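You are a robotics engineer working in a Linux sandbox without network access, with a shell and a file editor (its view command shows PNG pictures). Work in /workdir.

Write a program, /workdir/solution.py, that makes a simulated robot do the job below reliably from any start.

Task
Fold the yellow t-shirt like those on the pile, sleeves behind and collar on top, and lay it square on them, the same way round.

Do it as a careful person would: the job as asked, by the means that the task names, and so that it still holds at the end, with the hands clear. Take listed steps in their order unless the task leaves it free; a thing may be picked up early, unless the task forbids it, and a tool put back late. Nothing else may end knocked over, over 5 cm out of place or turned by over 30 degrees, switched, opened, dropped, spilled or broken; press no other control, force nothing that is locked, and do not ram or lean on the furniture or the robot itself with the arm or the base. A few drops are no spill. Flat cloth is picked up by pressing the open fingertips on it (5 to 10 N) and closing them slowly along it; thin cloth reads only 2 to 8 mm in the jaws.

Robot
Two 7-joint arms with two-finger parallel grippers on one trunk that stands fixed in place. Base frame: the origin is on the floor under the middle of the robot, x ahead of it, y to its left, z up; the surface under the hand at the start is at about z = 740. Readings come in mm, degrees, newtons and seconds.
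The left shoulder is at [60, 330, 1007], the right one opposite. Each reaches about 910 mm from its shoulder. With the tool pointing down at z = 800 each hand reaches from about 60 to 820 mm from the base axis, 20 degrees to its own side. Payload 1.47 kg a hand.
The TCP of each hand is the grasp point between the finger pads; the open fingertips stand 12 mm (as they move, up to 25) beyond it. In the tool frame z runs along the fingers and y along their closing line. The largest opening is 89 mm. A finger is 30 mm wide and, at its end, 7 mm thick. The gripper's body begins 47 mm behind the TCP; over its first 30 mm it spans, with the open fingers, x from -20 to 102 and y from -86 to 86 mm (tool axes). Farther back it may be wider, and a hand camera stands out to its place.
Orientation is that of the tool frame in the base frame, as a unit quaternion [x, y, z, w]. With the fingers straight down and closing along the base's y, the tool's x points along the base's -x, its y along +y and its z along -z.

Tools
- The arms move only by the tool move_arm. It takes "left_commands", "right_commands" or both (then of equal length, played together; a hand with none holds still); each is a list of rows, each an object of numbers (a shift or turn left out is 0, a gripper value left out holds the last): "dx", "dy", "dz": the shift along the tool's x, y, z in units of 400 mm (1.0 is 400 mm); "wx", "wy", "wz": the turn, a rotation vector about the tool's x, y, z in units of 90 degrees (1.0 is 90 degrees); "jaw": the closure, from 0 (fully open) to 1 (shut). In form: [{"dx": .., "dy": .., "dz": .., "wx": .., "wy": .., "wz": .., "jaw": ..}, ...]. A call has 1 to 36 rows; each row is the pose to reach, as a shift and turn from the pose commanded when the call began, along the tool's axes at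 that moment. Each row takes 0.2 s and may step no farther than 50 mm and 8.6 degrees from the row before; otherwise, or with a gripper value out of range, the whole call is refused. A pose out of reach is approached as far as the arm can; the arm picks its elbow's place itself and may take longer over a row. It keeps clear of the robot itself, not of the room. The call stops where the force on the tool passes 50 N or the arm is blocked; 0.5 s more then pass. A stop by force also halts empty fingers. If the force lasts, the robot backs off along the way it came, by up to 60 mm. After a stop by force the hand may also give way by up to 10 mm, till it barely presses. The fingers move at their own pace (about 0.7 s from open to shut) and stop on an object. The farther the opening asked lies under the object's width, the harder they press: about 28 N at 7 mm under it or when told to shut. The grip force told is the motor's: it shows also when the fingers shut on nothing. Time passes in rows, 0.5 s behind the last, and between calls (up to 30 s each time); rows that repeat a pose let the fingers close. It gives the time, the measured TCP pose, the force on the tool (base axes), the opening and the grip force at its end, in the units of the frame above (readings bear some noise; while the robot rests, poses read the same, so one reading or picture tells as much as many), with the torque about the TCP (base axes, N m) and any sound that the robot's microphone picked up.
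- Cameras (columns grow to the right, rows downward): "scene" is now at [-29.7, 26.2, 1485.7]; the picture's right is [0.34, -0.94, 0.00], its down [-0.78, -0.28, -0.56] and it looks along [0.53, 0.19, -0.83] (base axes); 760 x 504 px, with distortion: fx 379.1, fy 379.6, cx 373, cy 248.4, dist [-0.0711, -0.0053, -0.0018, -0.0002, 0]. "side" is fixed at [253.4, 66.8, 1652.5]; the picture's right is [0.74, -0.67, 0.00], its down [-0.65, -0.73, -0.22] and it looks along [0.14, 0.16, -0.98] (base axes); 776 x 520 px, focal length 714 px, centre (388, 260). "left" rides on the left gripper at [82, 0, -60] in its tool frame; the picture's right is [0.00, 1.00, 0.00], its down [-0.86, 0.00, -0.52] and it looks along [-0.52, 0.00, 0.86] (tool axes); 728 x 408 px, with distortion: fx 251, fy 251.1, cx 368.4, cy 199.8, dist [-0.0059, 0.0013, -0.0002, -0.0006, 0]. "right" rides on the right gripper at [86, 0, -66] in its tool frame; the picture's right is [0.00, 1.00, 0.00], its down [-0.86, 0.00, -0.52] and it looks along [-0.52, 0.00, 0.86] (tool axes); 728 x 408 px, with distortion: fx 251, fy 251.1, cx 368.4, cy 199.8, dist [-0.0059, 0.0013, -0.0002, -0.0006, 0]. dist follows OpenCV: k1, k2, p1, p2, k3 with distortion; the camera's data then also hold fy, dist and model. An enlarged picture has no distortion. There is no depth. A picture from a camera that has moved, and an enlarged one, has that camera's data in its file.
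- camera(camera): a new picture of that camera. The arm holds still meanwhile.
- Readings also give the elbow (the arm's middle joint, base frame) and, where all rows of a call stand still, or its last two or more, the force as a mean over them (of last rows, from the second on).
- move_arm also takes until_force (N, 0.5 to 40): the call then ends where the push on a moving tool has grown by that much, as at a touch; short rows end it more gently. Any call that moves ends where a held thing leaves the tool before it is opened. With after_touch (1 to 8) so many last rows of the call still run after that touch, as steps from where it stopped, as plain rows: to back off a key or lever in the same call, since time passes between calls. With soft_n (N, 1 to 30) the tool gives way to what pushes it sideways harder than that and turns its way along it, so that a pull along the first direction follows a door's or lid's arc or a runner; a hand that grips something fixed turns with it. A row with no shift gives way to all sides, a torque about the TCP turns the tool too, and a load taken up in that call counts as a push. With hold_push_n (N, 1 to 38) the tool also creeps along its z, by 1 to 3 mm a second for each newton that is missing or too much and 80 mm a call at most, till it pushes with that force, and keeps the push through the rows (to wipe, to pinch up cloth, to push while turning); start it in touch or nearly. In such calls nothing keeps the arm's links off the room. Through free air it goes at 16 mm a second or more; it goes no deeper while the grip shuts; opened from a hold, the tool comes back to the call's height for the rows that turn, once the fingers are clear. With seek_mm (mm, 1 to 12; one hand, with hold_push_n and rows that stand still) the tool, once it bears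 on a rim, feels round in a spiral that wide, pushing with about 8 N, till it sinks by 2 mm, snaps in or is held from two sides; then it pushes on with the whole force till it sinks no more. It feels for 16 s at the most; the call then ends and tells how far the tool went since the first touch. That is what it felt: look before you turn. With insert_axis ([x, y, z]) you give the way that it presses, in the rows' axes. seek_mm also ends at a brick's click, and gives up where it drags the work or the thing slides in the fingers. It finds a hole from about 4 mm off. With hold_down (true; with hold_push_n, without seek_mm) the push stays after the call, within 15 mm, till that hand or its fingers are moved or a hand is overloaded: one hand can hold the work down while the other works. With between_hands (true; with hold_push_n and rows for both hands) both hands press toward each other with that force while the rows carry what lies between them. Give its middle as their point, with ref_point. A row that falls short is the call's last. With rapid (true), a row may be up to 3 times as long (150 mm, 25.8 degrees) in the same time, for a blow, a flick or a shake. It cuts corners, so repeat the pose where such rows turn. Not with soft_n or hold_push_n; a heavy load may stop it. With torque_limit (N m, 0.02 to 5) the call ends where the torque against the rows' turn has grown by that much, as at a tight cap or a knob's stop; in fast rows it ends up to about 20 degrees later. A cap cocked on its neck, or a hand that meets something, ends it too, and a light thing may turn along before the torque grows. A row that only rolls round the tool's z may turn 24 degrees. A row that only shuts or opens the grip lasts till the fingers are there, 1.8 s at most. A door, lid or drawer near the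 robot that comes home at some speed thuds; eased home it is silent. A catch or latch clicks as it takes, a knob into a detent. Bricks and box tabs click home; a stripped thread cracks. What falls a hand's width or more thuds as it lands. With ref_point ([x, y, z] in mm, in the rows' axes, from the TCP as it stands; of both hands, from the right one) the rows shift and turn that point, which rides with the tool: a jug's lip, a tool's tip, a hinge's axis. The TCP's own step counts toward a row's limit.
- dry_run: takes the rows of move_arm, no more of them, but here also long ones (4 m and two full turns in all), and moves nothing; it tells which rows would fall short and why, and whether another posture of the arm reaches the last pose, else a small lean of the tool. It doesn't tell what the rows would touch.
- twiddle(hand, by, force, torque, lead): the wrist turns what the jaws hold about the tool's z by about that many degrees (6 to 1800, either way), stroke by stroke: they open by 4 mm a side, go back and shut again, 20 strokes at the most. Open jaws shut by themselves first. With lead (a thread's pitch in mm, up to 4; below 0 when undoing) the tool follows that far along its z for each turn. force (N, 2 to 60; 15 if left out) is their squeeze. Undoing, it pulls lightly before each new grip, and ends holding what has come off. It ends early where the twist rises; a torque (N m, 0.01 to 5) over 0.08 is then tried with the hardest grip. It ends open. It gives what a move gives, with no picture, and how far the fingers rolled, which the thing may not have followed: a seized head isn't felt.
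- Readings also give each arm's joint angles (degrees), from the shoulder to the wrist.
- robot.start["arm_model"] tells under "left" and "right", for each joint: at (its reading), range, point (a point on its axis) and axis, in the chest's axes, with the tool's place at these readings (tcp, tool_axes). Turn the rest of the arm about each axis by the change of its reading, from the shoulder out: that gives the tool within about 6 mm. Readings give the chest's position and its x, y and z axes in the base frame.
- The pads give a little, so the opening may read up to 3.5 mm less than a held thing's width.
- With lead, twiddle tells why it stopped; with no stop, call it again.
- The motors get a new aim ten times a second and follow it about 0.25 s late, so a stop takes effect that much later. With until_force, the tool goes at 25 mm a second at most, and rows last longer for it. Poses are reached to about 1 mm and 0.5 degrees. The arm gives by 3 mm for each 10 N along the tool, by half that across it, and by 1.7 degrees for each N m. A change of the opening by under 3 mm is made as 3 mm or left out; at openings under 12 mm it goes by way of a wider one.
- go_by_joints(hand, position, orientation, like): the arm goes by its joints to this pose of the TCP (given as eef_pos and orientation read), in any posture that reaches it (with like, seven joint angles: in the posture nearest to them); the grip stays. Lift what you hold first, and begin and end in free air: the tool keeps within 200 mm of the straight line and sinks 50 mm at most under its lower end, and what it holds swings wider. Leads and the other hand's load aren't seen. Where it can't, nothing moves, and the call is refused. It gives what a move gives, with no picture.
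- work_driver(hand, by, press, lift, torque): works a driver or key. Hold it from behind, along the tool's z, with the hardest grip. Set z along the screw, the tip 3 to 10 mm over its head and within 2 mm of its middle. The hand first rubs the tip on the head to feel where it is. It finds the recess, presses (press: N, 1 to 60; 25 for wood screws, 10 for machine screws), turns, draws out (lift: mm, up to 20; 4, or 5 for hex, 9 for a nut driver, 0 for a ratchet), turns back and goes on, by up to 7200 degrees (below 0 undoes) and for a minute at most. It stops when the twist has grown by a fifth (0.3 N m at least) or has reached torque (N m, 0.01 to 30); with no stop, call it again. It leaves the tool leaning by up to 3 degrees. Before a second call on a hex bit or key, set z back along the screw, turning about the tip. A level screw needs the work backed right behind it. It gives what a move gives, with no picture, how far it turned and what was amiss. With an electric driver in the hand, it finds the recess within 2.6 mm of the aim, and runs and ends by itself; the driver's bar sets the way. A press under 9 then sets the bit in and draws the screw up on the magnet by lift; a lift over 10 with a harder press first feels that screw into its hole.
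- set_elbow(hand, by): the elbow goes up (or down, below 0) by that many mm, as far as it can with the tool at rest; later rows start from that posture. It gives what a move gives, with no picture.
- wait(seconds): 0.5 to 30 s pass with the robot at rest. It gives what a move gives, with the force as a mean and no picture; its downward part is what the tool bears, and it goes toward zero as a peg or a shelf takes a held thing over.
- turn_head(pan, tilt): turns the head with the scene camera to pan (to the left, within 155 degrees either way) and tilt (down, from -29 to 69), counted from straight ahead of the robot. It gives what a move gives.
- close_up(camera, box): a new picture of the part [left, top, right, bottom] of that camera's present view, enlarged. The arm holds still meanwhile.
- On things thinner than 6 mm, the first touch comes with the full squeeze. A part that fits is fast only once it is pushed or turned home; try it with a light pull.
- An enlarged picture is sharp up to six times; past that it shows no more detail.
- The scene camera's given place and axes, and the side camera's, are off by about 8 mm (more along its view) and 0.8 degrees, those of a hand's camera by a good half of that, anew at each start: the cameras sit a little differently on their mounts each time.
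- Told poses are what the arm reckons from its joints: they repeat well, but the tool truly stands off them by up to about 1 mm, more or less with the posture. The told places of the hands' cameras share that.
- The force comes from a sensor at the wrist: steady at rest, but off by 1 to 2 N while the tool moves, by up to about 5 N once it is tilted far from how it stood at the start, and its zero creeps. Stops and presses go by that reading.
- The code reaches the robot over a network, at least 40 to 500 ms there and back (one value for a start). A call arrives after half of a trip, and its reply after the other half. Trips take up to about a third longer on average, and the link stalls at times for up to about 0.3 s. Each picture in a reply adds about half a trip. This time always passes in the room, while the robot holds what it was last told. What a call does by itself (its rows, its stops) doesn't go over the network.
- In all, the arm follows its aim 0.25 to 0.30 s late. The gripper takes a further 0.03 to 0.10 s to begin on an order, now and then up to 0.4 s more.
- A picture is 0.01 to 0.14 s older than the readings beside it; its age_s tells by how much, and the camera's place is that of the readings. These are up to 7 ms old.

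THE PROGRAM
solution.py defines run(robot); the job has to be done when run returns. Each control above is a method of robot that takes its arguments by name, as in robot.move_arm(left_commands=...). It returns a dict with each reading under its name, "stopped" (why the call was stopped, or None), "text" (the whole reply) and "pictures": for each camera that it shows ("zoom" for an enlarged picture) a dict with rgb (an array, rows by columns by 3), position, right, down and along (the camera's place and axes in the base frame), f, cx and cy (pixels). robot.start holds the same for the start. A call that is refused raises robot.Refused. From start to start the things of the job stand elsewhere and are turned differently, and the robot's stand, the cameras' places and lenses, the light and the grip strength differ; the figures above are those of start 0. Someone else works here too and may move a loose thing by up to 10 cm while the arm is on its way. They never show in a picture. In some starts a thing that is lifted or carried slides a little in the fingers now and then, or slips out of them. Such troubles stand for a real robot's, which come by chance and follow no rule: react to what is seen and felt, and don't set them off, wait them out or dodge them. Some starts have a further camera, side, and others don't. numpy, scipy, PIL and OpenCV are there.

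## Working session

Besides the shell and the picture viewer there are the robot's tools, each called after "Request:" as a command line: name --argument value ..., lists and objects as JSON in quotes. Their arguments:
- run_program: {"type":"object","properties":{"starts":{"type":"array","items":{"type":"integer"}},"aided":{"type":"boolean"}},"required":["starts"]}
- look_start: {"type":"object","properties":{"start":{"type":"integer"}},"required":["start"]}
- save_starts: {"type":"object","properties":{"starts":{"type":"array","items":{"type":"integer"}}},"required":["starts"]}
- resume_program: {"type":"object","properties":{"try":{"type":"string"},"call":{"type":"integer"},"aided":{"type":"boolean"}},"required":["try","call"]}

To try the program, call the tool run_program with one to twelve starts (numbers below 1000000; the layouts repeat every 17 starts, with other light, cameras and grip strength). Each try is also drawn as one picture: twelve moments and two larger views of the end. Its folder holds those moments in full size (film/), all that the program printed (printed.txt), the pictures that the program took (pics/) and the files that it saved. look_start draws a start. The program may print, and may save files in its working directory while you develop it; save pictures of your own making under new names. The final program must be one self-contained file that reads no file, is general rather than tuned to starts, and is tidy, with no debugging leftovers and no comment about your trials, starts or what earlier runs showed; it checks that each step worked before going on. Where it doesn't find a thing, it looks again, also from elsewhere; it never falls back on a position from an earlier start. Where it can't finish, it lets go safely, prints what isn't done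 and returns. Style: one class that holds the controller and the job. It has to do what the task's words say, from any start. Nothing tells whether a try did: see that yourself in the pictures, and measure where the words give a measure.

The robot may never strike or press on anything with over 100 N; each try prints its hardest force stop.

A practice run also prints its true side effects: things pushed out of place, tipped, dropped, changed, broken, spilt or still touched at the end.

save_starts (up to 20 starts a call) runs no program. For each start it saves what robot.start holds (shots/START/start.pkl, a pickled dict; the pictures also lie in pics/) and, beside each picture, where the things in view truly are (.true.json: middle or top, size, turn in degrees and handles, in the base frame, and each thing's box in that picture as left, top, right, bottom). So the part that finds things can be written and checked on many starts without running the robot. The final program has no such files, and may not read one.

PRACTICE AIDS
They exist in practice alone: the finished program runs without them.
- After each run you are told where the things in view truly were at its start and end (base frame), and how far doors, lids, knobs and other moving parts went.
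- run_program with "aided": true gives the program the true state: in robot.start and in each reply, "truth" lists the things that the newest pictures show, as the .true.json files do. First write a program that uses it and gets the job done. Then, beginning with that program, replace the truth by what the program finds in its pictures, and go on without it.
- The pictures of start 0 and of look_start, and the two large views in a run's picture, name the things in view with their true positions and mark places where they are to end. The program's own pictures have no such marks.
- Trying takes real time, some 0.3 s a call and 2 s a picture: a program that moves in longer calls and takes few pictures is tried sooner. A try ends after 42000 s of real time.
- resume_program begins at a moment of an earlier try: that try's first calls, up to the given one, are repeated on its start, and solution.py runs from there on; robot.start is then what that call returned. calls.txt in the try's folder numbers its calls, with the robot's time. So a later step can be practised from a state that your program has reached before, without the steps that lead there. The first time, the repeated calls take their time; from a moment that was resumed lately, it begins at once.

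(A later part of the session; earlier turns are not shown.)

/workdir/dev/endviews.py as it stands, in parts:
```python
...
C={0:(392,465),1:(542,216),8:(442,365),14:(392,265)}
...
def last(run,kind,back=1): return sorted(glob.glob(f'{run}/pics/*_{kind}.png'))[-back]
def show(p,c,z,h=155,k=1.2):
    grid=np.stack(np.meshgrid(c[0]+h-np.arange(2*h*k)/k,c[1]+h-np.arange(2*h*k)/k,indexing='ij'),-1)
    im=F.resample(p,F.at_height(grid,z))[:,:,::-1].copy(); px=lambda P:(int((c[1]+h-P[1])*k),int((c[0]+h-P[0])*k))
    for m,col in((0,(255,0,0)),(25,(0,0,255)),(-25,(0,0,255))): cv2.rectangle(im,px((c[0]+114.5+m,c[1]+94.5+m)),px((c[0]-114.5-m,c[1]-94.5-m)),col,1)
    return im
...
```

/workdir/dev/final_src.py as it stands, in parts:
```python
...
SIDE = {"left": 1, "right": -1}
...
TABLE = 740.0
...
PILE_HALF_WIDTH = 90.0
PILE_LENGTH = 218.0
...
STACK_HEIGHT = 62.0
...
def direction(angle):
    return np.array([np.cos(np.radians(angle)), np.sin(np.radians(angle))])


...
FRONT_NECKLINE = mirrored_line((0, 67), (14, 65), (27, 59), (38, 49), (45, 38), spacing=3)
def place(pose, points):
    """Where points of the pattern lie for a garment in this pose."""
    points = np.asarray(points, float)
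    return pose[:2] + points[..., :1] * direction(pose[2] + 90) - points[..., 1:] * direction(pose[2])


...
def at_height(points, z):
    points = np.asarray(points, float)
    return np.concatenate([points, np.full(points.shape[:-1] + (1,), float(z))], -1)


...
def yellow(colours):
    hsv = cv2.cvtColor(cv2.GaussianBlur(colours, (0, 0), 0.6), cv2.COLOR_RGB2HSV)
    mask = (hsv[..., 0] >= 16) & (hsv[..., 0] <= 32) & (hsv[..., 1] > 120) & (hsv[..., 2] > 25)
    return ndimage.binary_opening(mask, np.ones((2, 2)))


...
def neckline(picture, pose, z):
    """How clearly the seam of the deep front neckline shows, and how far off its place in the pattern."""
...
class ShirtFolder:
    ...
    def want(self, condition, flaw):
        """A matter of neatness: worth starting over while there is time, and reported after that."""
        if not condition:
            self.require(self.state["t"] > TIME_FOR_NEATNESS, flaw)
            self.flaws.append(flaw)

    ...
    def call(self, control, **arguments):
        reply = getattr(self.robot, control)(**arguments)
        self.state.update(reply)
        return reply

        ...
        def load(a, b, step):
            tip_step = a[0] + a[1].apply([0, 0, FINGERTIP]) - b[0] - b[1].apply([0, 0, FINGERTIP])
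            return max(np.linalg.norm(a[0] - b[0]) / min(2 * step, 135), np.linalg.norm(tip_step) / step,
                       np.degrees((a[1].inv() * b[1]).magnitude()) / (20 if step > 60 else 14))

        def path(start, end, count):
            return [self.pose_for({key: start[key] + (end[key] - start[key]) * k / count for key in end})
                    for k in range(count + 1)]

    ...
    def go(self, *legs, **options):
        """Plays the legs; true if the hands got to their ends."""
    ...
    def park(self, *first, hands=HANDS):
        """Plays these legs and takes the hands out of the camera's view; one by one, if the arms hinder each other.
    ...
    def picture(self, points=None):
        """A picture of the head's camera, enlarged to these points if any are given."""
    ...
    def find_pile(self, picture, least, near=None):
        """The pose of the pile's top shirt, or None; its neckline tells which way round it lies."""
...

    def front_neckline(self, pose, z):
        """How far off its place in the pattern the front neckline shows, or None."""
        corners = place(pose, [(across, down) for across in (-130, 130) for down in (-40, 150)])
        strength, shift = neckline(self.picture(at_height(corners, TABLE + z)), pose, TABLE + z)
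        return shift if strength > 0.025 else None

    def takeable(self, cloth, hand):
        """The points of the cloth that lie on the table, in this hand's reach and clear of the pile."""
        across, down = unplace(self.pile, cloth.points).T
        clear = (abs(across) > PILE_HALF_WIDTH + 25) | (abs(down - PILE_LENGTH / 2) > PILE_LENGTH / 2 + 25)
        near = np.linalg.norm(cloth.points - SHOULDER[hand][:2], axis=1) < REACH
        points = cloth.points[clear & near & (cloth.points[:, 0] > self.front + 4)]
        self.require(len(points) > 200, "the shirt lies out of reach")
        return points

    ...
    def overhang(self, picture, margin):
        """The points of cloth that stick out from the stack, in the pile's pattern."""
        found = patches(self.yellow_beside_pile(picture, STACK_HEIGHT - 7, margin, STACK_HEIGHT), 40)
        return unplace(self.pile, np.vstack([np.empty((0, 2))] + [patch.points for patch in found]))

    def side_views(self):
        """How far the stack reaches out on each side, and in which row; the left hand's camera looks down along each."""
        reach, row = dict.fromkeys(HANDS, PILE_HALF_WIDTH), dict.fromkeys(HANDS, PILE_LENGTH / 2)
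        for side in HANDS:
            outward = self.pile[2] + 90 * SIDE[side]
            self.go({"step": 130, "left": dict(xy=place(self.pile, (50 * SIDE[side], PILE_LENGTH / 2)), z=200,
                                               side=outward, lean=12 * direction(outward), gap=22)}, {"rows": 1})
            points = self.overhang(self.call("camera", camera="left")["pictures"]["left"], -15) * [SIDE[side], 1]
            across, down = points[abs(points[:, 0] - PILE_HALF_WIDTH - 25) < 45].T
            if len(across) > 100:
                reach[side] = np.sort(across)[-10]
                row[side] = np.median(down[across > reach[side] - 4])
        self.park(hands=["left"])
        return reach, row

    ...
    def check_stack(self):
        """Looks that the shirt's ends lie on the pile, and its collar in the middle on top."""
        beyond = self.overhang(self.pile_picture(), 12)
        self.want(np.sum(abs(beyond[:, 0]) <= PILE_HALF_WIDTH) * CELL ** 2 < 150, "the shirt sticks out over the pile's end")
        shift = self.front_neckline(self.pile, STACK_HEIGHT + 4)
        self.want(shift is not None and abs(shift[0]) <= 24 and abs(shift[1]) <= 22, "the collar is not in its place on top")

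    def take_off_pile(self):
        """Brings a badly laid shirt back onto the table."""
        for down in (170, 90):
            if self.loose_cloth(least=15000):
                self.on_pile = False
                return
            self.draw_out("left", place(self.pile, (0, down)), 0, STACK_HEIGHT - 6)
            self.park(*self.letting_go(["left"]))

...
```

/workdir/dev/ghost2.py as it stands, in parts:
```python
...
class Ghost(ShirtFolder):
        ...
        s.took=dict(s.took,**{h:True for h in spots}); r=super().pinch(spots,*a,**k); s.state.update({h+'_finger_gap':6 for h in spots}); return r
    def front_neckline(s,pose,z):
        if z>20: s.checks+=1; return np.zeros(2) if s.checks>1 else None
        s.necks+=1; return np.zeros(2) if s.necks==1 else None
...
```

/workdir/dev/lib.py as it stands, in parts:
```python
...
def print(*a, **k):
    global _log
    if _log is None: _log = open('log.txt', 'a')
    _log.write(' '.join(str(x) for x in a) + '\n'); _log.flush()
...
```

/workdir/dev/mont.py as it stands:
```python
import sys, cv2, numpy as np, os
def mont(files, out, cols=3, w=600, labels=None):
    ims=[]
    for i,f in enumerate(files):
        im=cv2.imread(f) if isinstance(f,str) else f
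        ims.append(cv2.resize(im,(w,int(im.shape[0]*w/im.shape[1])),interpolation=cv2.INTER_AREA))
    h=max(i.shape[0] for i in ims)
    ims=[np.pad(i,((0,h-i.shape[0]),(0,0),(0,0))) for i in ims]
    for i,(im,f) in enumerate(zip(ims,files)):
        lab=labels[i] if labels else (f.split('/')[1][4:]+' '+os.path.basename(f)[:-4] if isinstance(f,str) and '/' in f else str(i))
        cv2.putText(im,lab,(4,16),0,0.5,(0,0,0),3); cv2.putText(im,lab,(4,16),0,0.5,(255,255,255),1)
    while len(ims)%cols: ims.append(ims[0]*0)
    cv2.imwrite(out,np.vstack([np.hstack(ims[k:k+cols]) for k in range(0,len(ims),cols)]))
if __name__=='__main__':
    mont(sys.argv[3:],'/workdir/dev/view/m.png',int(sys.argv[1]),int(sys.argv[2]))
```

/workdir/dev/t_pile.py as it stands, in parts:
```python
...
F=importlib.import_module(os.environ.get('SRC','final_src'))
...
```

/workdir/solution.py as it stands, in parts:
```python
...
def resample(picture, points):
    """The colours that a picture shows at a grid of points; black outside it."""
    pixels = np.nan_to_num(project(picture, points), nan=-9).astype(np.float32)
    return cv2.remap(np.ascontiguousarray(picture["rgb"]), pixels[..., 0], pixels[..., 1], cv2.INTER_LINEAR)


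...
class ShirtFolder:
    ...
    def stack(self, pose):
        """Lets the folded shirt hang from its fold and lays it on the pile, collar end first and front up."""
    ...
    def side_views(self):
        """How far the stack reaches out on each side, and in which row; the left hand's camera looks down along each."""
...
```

View /workdir/dev/view/m.png

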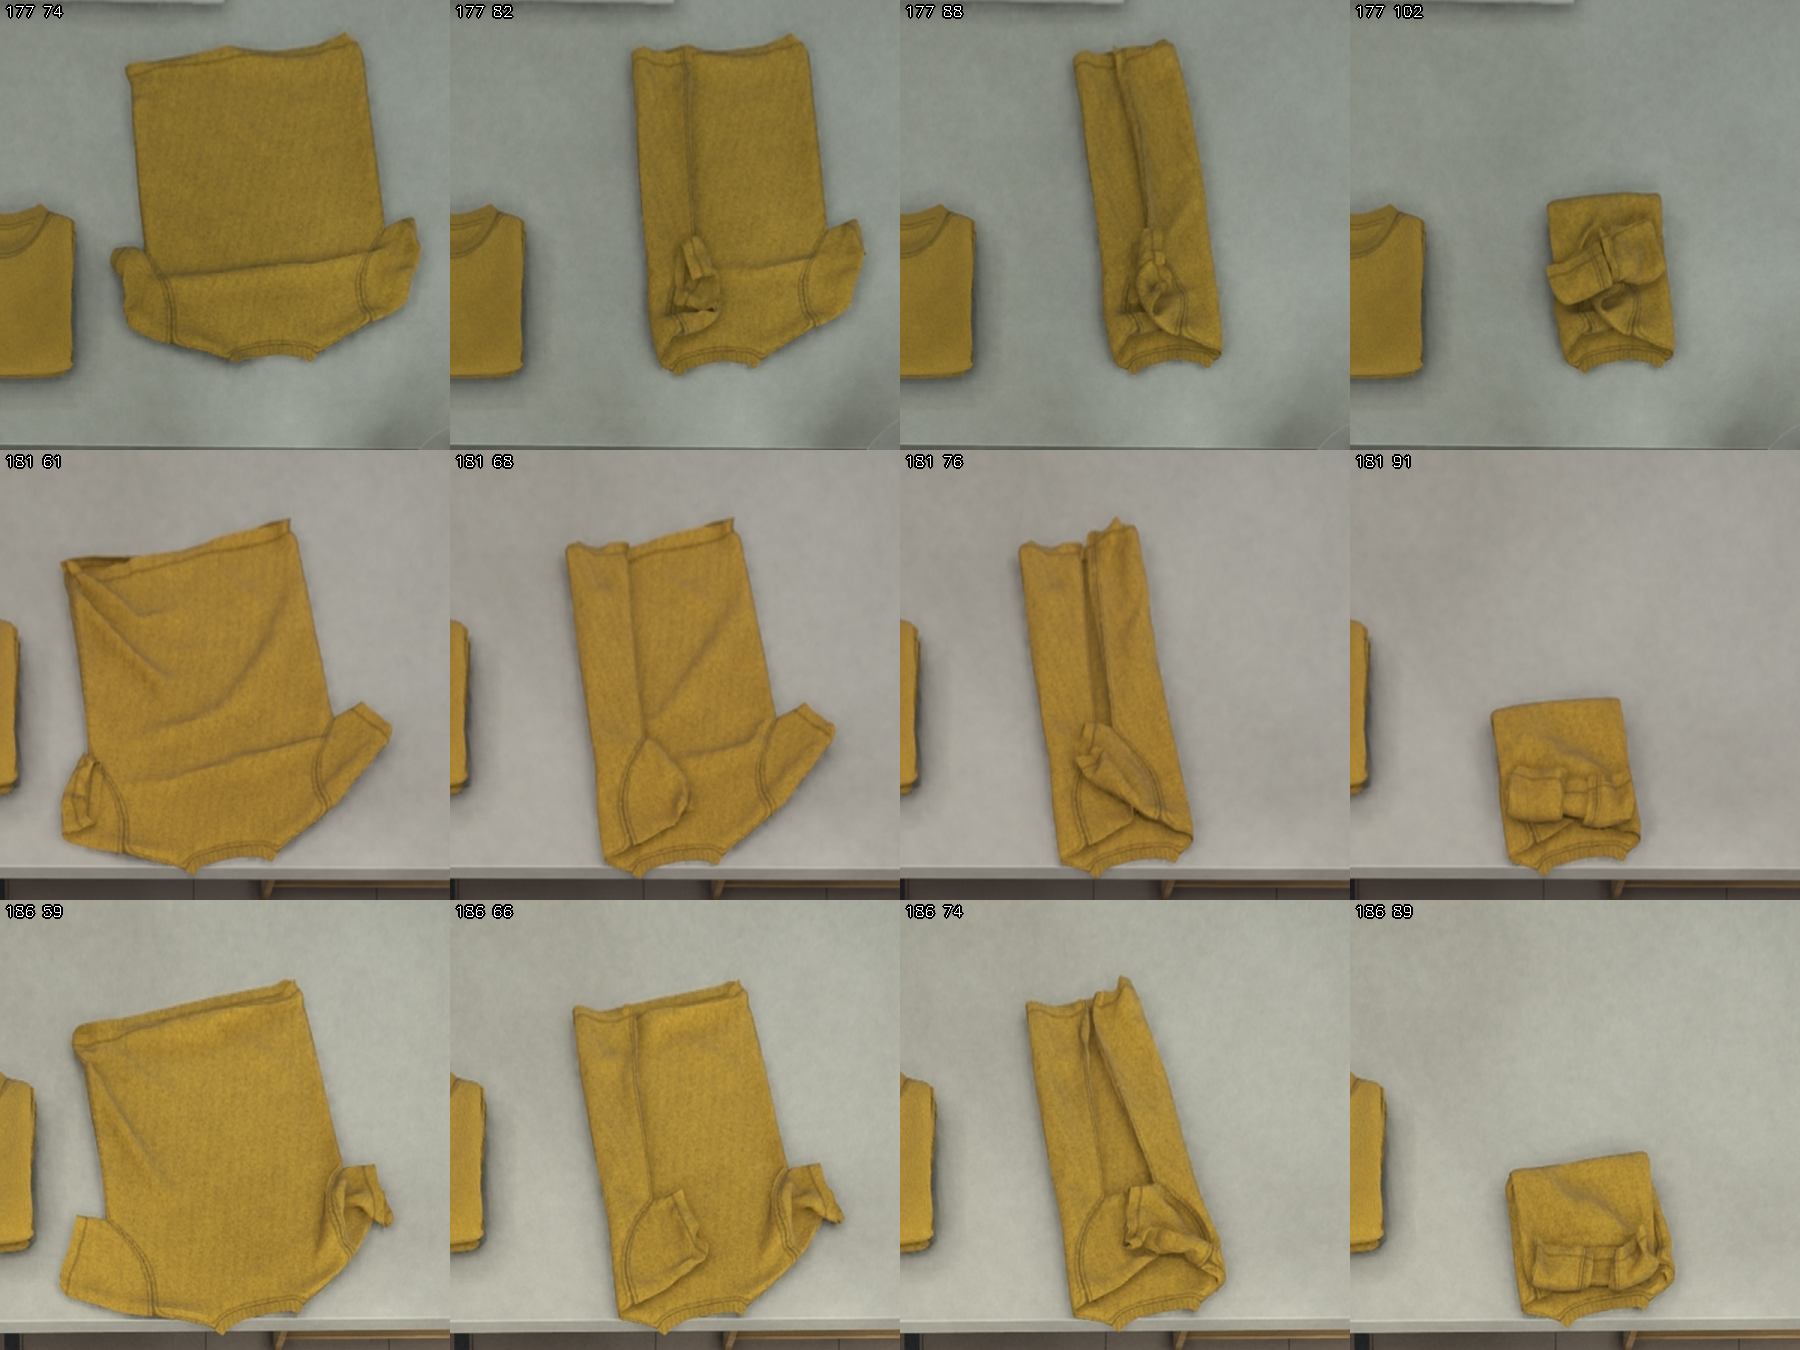

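View /workdir/dev/view/m2.png

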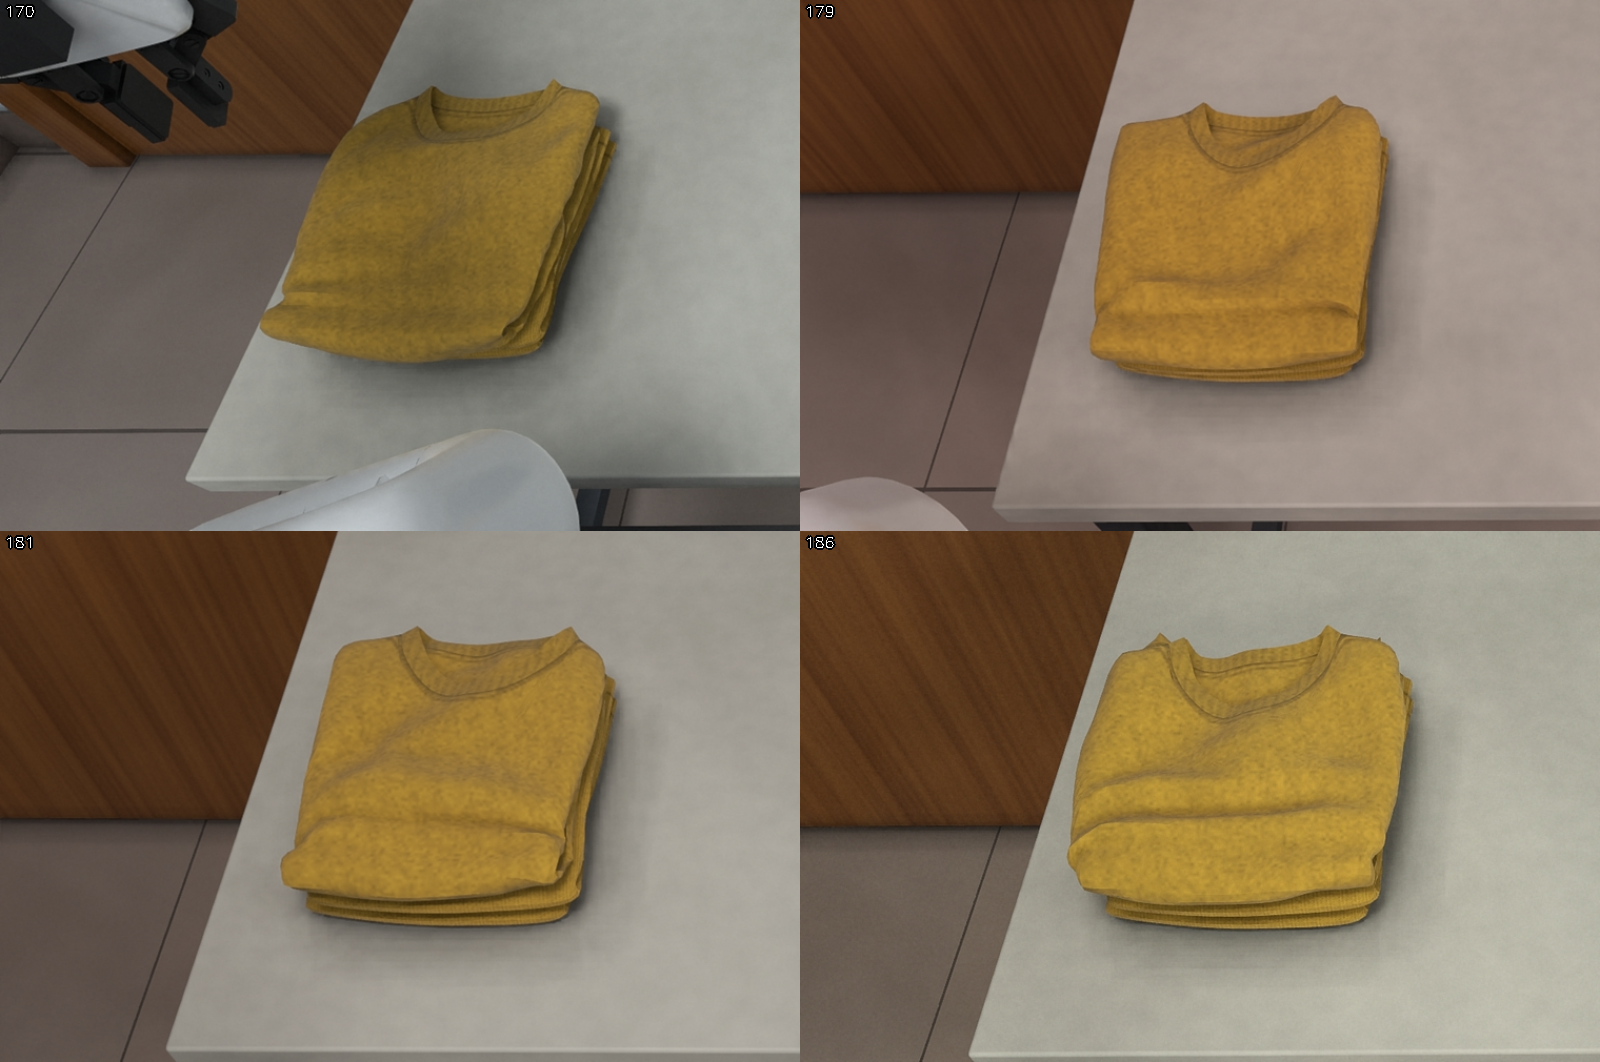

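```bash
cd /workdir && python3 - <<'EOF'
s=open('dev/final_src.py').read()
old=s[s.index('    def front_neckline(self, pose, z):'):s.index('    def takeable(self, cloth, hand):')]
new='''    def hand_picture(self, turn, offset):
        """A picture of the left hand's camera from over the pile, turned from its heading and offset that way."""
        outward = self.pile[2] + turn
        xy = place(self.pile, (0, PILE_LENGTH / 2)) + offset * direction(outward)
        self.go({"step": 130, "left": dict(xy=xy, z=200, side=outward, lean=12 * direction(outward), gap=22)}, {"rows": 1})
        return self.call("camera", camera="left")["pictures"]["left"]

    def front_neckline(self, pose, z, picture=None):
        """How far off its place in the pattern the front neckline shows, or None."""
        corners = place(pose, [(across, down) for across in (-130, 130) for down in (-40, 150)])
        strength, shift = neckline(picture or self.picture(at_height(corners, TABLE + z)), pose, TABLE + z)
        return shift if strength > 0.025 else None

'''
s=s.replace(old,new)
old=s[s.index('            outward = self.pile[2] + 90 * SIDE[side]\n'):s.index('            across, down = points[abs(points[:, 0] - PILE_HALF_WIDTH - 25)')]
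s=s.replace(old,'            points = self.overhang(self.hand_picture(90 * SIDE[side], 50), -15) * [SIDE[side], 1]\n')
old=s[s.index('        shift = self.front_neckline(self.pile, STACK_HEIGHT + 4)'):s.index('    def take_off_pile(self):')]
new='''        shift = self.front_neckline(self.pile, STACK_HEIGHT, self.hand_picture(0, 0))
        self.park(hands=["left"])
        if shift is None:
            shift = self.front_neckline(self.pile, STACK_HEIGHT + 4)
        self.want(shift is not None and abs(shift[0]) <= 24, "the collar is not in the middle on top")

'''
s=s.replace(old,new)
open('dev/final_src.py','w').write(s)
EOF
diff dev/final_028.py dev/final_src.py; awk 'length>125' dev/final_src.py
python3 - <<'EOF'
import sys,glob,os; sys.path.insert(0,'/workdir/dev')
from endviews import *
full=F.FRONT_NECKLINE.copy()
for run in sorted(glob.glob('runs/028_*')):
    n=int(run.split('start')[1]); c=np.array(C[n%17],float); pile=np.r_[c+[105,1.8],1.0]
    L=sorted(glob.glob(run+'/pics/*_left.png'))[-2:]; out=[]
    for f,sg in zip(L,(1,-1)):
        p=load(f); hsv=cv2.cvtColor(p['rgb'],cv2.COLOR_RGB2HSV)
        bad=~F.yellow(p['rgb']); bad=cv2.dilate(bad.astype(np.uint8),np.ones((5,5),np.uint8))
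        p['rgb']=cv2.inpaint(p['rgb'],bad,3,cv2.INPAINT_TELEA)
        F.FRONT_NECKLINE=full[full[:,0]*sg>=0]
        s,sh=F.neckline(p,pile,802); out.append('%.3f %s'%(s,sh))
    print(n,out)
EOF
```

```text
575c575,582
<     def front_neckline(self, pose, z):
---
>     def hand_picture(self, turn, offset):
>         """A picture of the left hand's camera from over the pile, turned from its heading and offset that way."""
>         outward = self.pile[2] + turn
>         xy = place(self.pile, (0, PILE_LENGTH / 2)) + offset * direction(outward)
>         self.go({"step": 130, "left": dict(xy=xy, z=200, side=outward, lean=12 * direction(outward), gap=22)}, {"rows": 1})
>         return self.call("camera", camera="left")["pictures"]["left"]
> 
>     def front_neckline(self, pose, z, picture=None):
578c585
<         strength, shift = neckline(self.picture(at_height(corners, TABLE + z)), pose, TABLE + z)
---
>         strength, shift = neckline(picture or self.picture(at_height(corners, TABLE + z)), pose, TABLE + z)
994,997c1001
<             outward = self.pile[2] + 90 * SIDE[side]
<             self.go({"step": 130, "left": dict(xy=place(self.pile, (50 * SIDE[side], PILE_LENGTH / 2)), z=200,
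<                                                side=outward, lean=12 * direction(outward), gap=22)}, {"rows": 1})
<             points = self.overhang(self.call("camera", camera="left")["pictures"]["left"], -15) * [SIDE[side], 1]
---
>             points = self.overhang(self.hand_picture(90 * SIDE[side], 50), -15) * [SIDE[side], 1]
1031,1032c1035,1039
<         shift = self.front_neckline(self.pile, STACK_HEIGHT + 4)
<         self.want(shift is not None and abs(shift[0]) <= 24 and abs(shift[1]) <= 22, "the collar is not in its place on top")
---
>         shift = self.front_neckline(self.pile, STACK_HEIGHT, self.hand_picture(0, 0))
>         self.park(hands=["left"])
>         if shift is None:
>             shift = self.front_neckline(self.pile, STACK_HEIGHT + 4)
>         self.want(shift is not None and abs(shift[0]) <= 24, "the collar is not in the middle on top")
170 ['0.080 [ 10 -10]', '0.080 [ -6 -23]']
171 ['0.080 [22 -3]', '0.074 [ 4 -2]']
172 ['0.080 [14 -7]', '0.079 [-26 -12]']
174 ['0.080 [ -4 -13]', '0.080 [-44 -10]']
177 ['0.080 [20 -1]', '0.066 [ -6 -18]']
178 ['0.080 [10 -4]', '0.071 [-12 -17]']
179 ['0.070 [16  1]', '0.067 [-2  2]']
180 ['0.080 [  4 -12]', '0.079 [-14  -3]']
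181 ['0.080 [2 5]', '0.080 [-30   4]']
183 ['0.073 [8 0]', '0.080 [4 0]']
184 ['0.076 [ 16 -16]', '0.080 [-18 -12]']
186 ['0.079 [10 11]', '0.080 [ 2 14]']
```

```bash
cd /workdir && cat > dev/exp3.py <<'EOF'


class Exp(ShirtFolder):
    def front_neckline(s,*a):
        r=super().front_neckline(*a); print(round(s.state['t']),r); return r
    def work(s):
        p=s.picture(); s.pile=s.find_pile(p,0.3)
        s.pile=min([np.array([546,366,0.5]),np.array([496,466,1.0])],key=lambda q:np.linalg.norm(q[:2]-s.pile[:2])); print(s.pile)
        s.front=s.pile[0]-297; s.on_pile=True
        s.want=lambda c,f: print(c,f)
        s.check_stack()
def run(robot): Exp(robot).work()
EOF
cat dev/final_src.py dev/exp3.py > solution.py; python3 -c "import solution"
```

```text
(no output)
```

Request:
resume_program --try "024_start153" --call 77

```text
start 153: the program ran to its end; ended at 189 s after 5 calls; force stops 0; side effects: none; picture: runs/029_start153/film.png
truly, at the start (base frame, mm): yellow t-shirt middle [432.0, 152.0, 770.0], its own corners (two of the hem, then the upper outer ends) [[400.0, 146.0, 751.0], [424.0, 136.0, 741.0], [473.0, 57.0, 741.0], [430.0, 255.0, 742.0]], the middle of its top edge [481.0, 160.0, 742.0], 22% lying open; folded yellow t-shirt middle [392.0, 465.0, 771.0], turned -89.0 degrees; folded yellow t-shirt middle [402.0, 469.0, 750.0], turned -91.0 degrees
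truly, at the end (base frame, mm): yellow t-shirt middle [378.0, 465.0, 796.0], its own corners (two of the hem, then the upper outer ends) [[461.0, 553.0, 785.0], [466.0, 421.0, 795.0], [338.0, 430.0, 790.0], [396.0, 503.0, 791.0]], the middle of its top edge [501.0, 449.0, 783.0], 30% lying open; folded yellow t-shirt middle [392.0, 465.0, 771.0], turned -89.0 degrees; folded yellow t-shirt middle [402.0, 469.0, 750.0], turned -91.0 degrees
[496. 466.   1.]
True the shirt sticks out over the pile's end
187 [-22 -15]
True the collar is not in the middle on top
```

Request:
resume_program --try "024_start161" --call 78

```text
start 161: the program ran to its end; ended at 173 s after 5 calls; force stops 0; side effects: none; picture: runs/030_start161/film.png
truly, at the start (base frame, mm): yellow t-shirt middle [533.0, 65.0, 770.0], its own corners (two of the hem, then the upper outer ends) [[502.0, 56.0, 751.0], [526.0, 48.0, 741.0], [582.0, -27.0, 741.0], [522.0, 167.0, 742.0]], the middle of its top edge [581.0, 77.0, 742.0], 22% lying open; folded yellow t-shirt middle [442.0, 365.0, 771.0], turned -89.0 degrees; folded yellow t-shirt middle [452.0, 370.0, 750.0], turned -91.0 degrees
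truly, at the end (base frame, mm): yellow t-shirt middle [431.0, 362.0, 795.0], its own corners (two of the hem, then the upper outer ends) [[539.0, 438.0, 789.0], [519.0, 285.0, 795.0], [409.0, 325.0, 786.0], [479.0, 345.0, 788.0]], the middle of its top edge [544.0, 360.0, 783.0], 31% lying open; folded yellow t-shirt middle [442.0, 365.0, 771.0], turned -89.0 degrees; folded yellow t-shirt middle [452.0, 370.0, 750.0], turned -91.0 degrees
[5.46e+02 3.66e+02 5.00e-01]
True the shirt sticks out over the pile's end
172 [-14  -1]
True the collar is not in the middle on top
```

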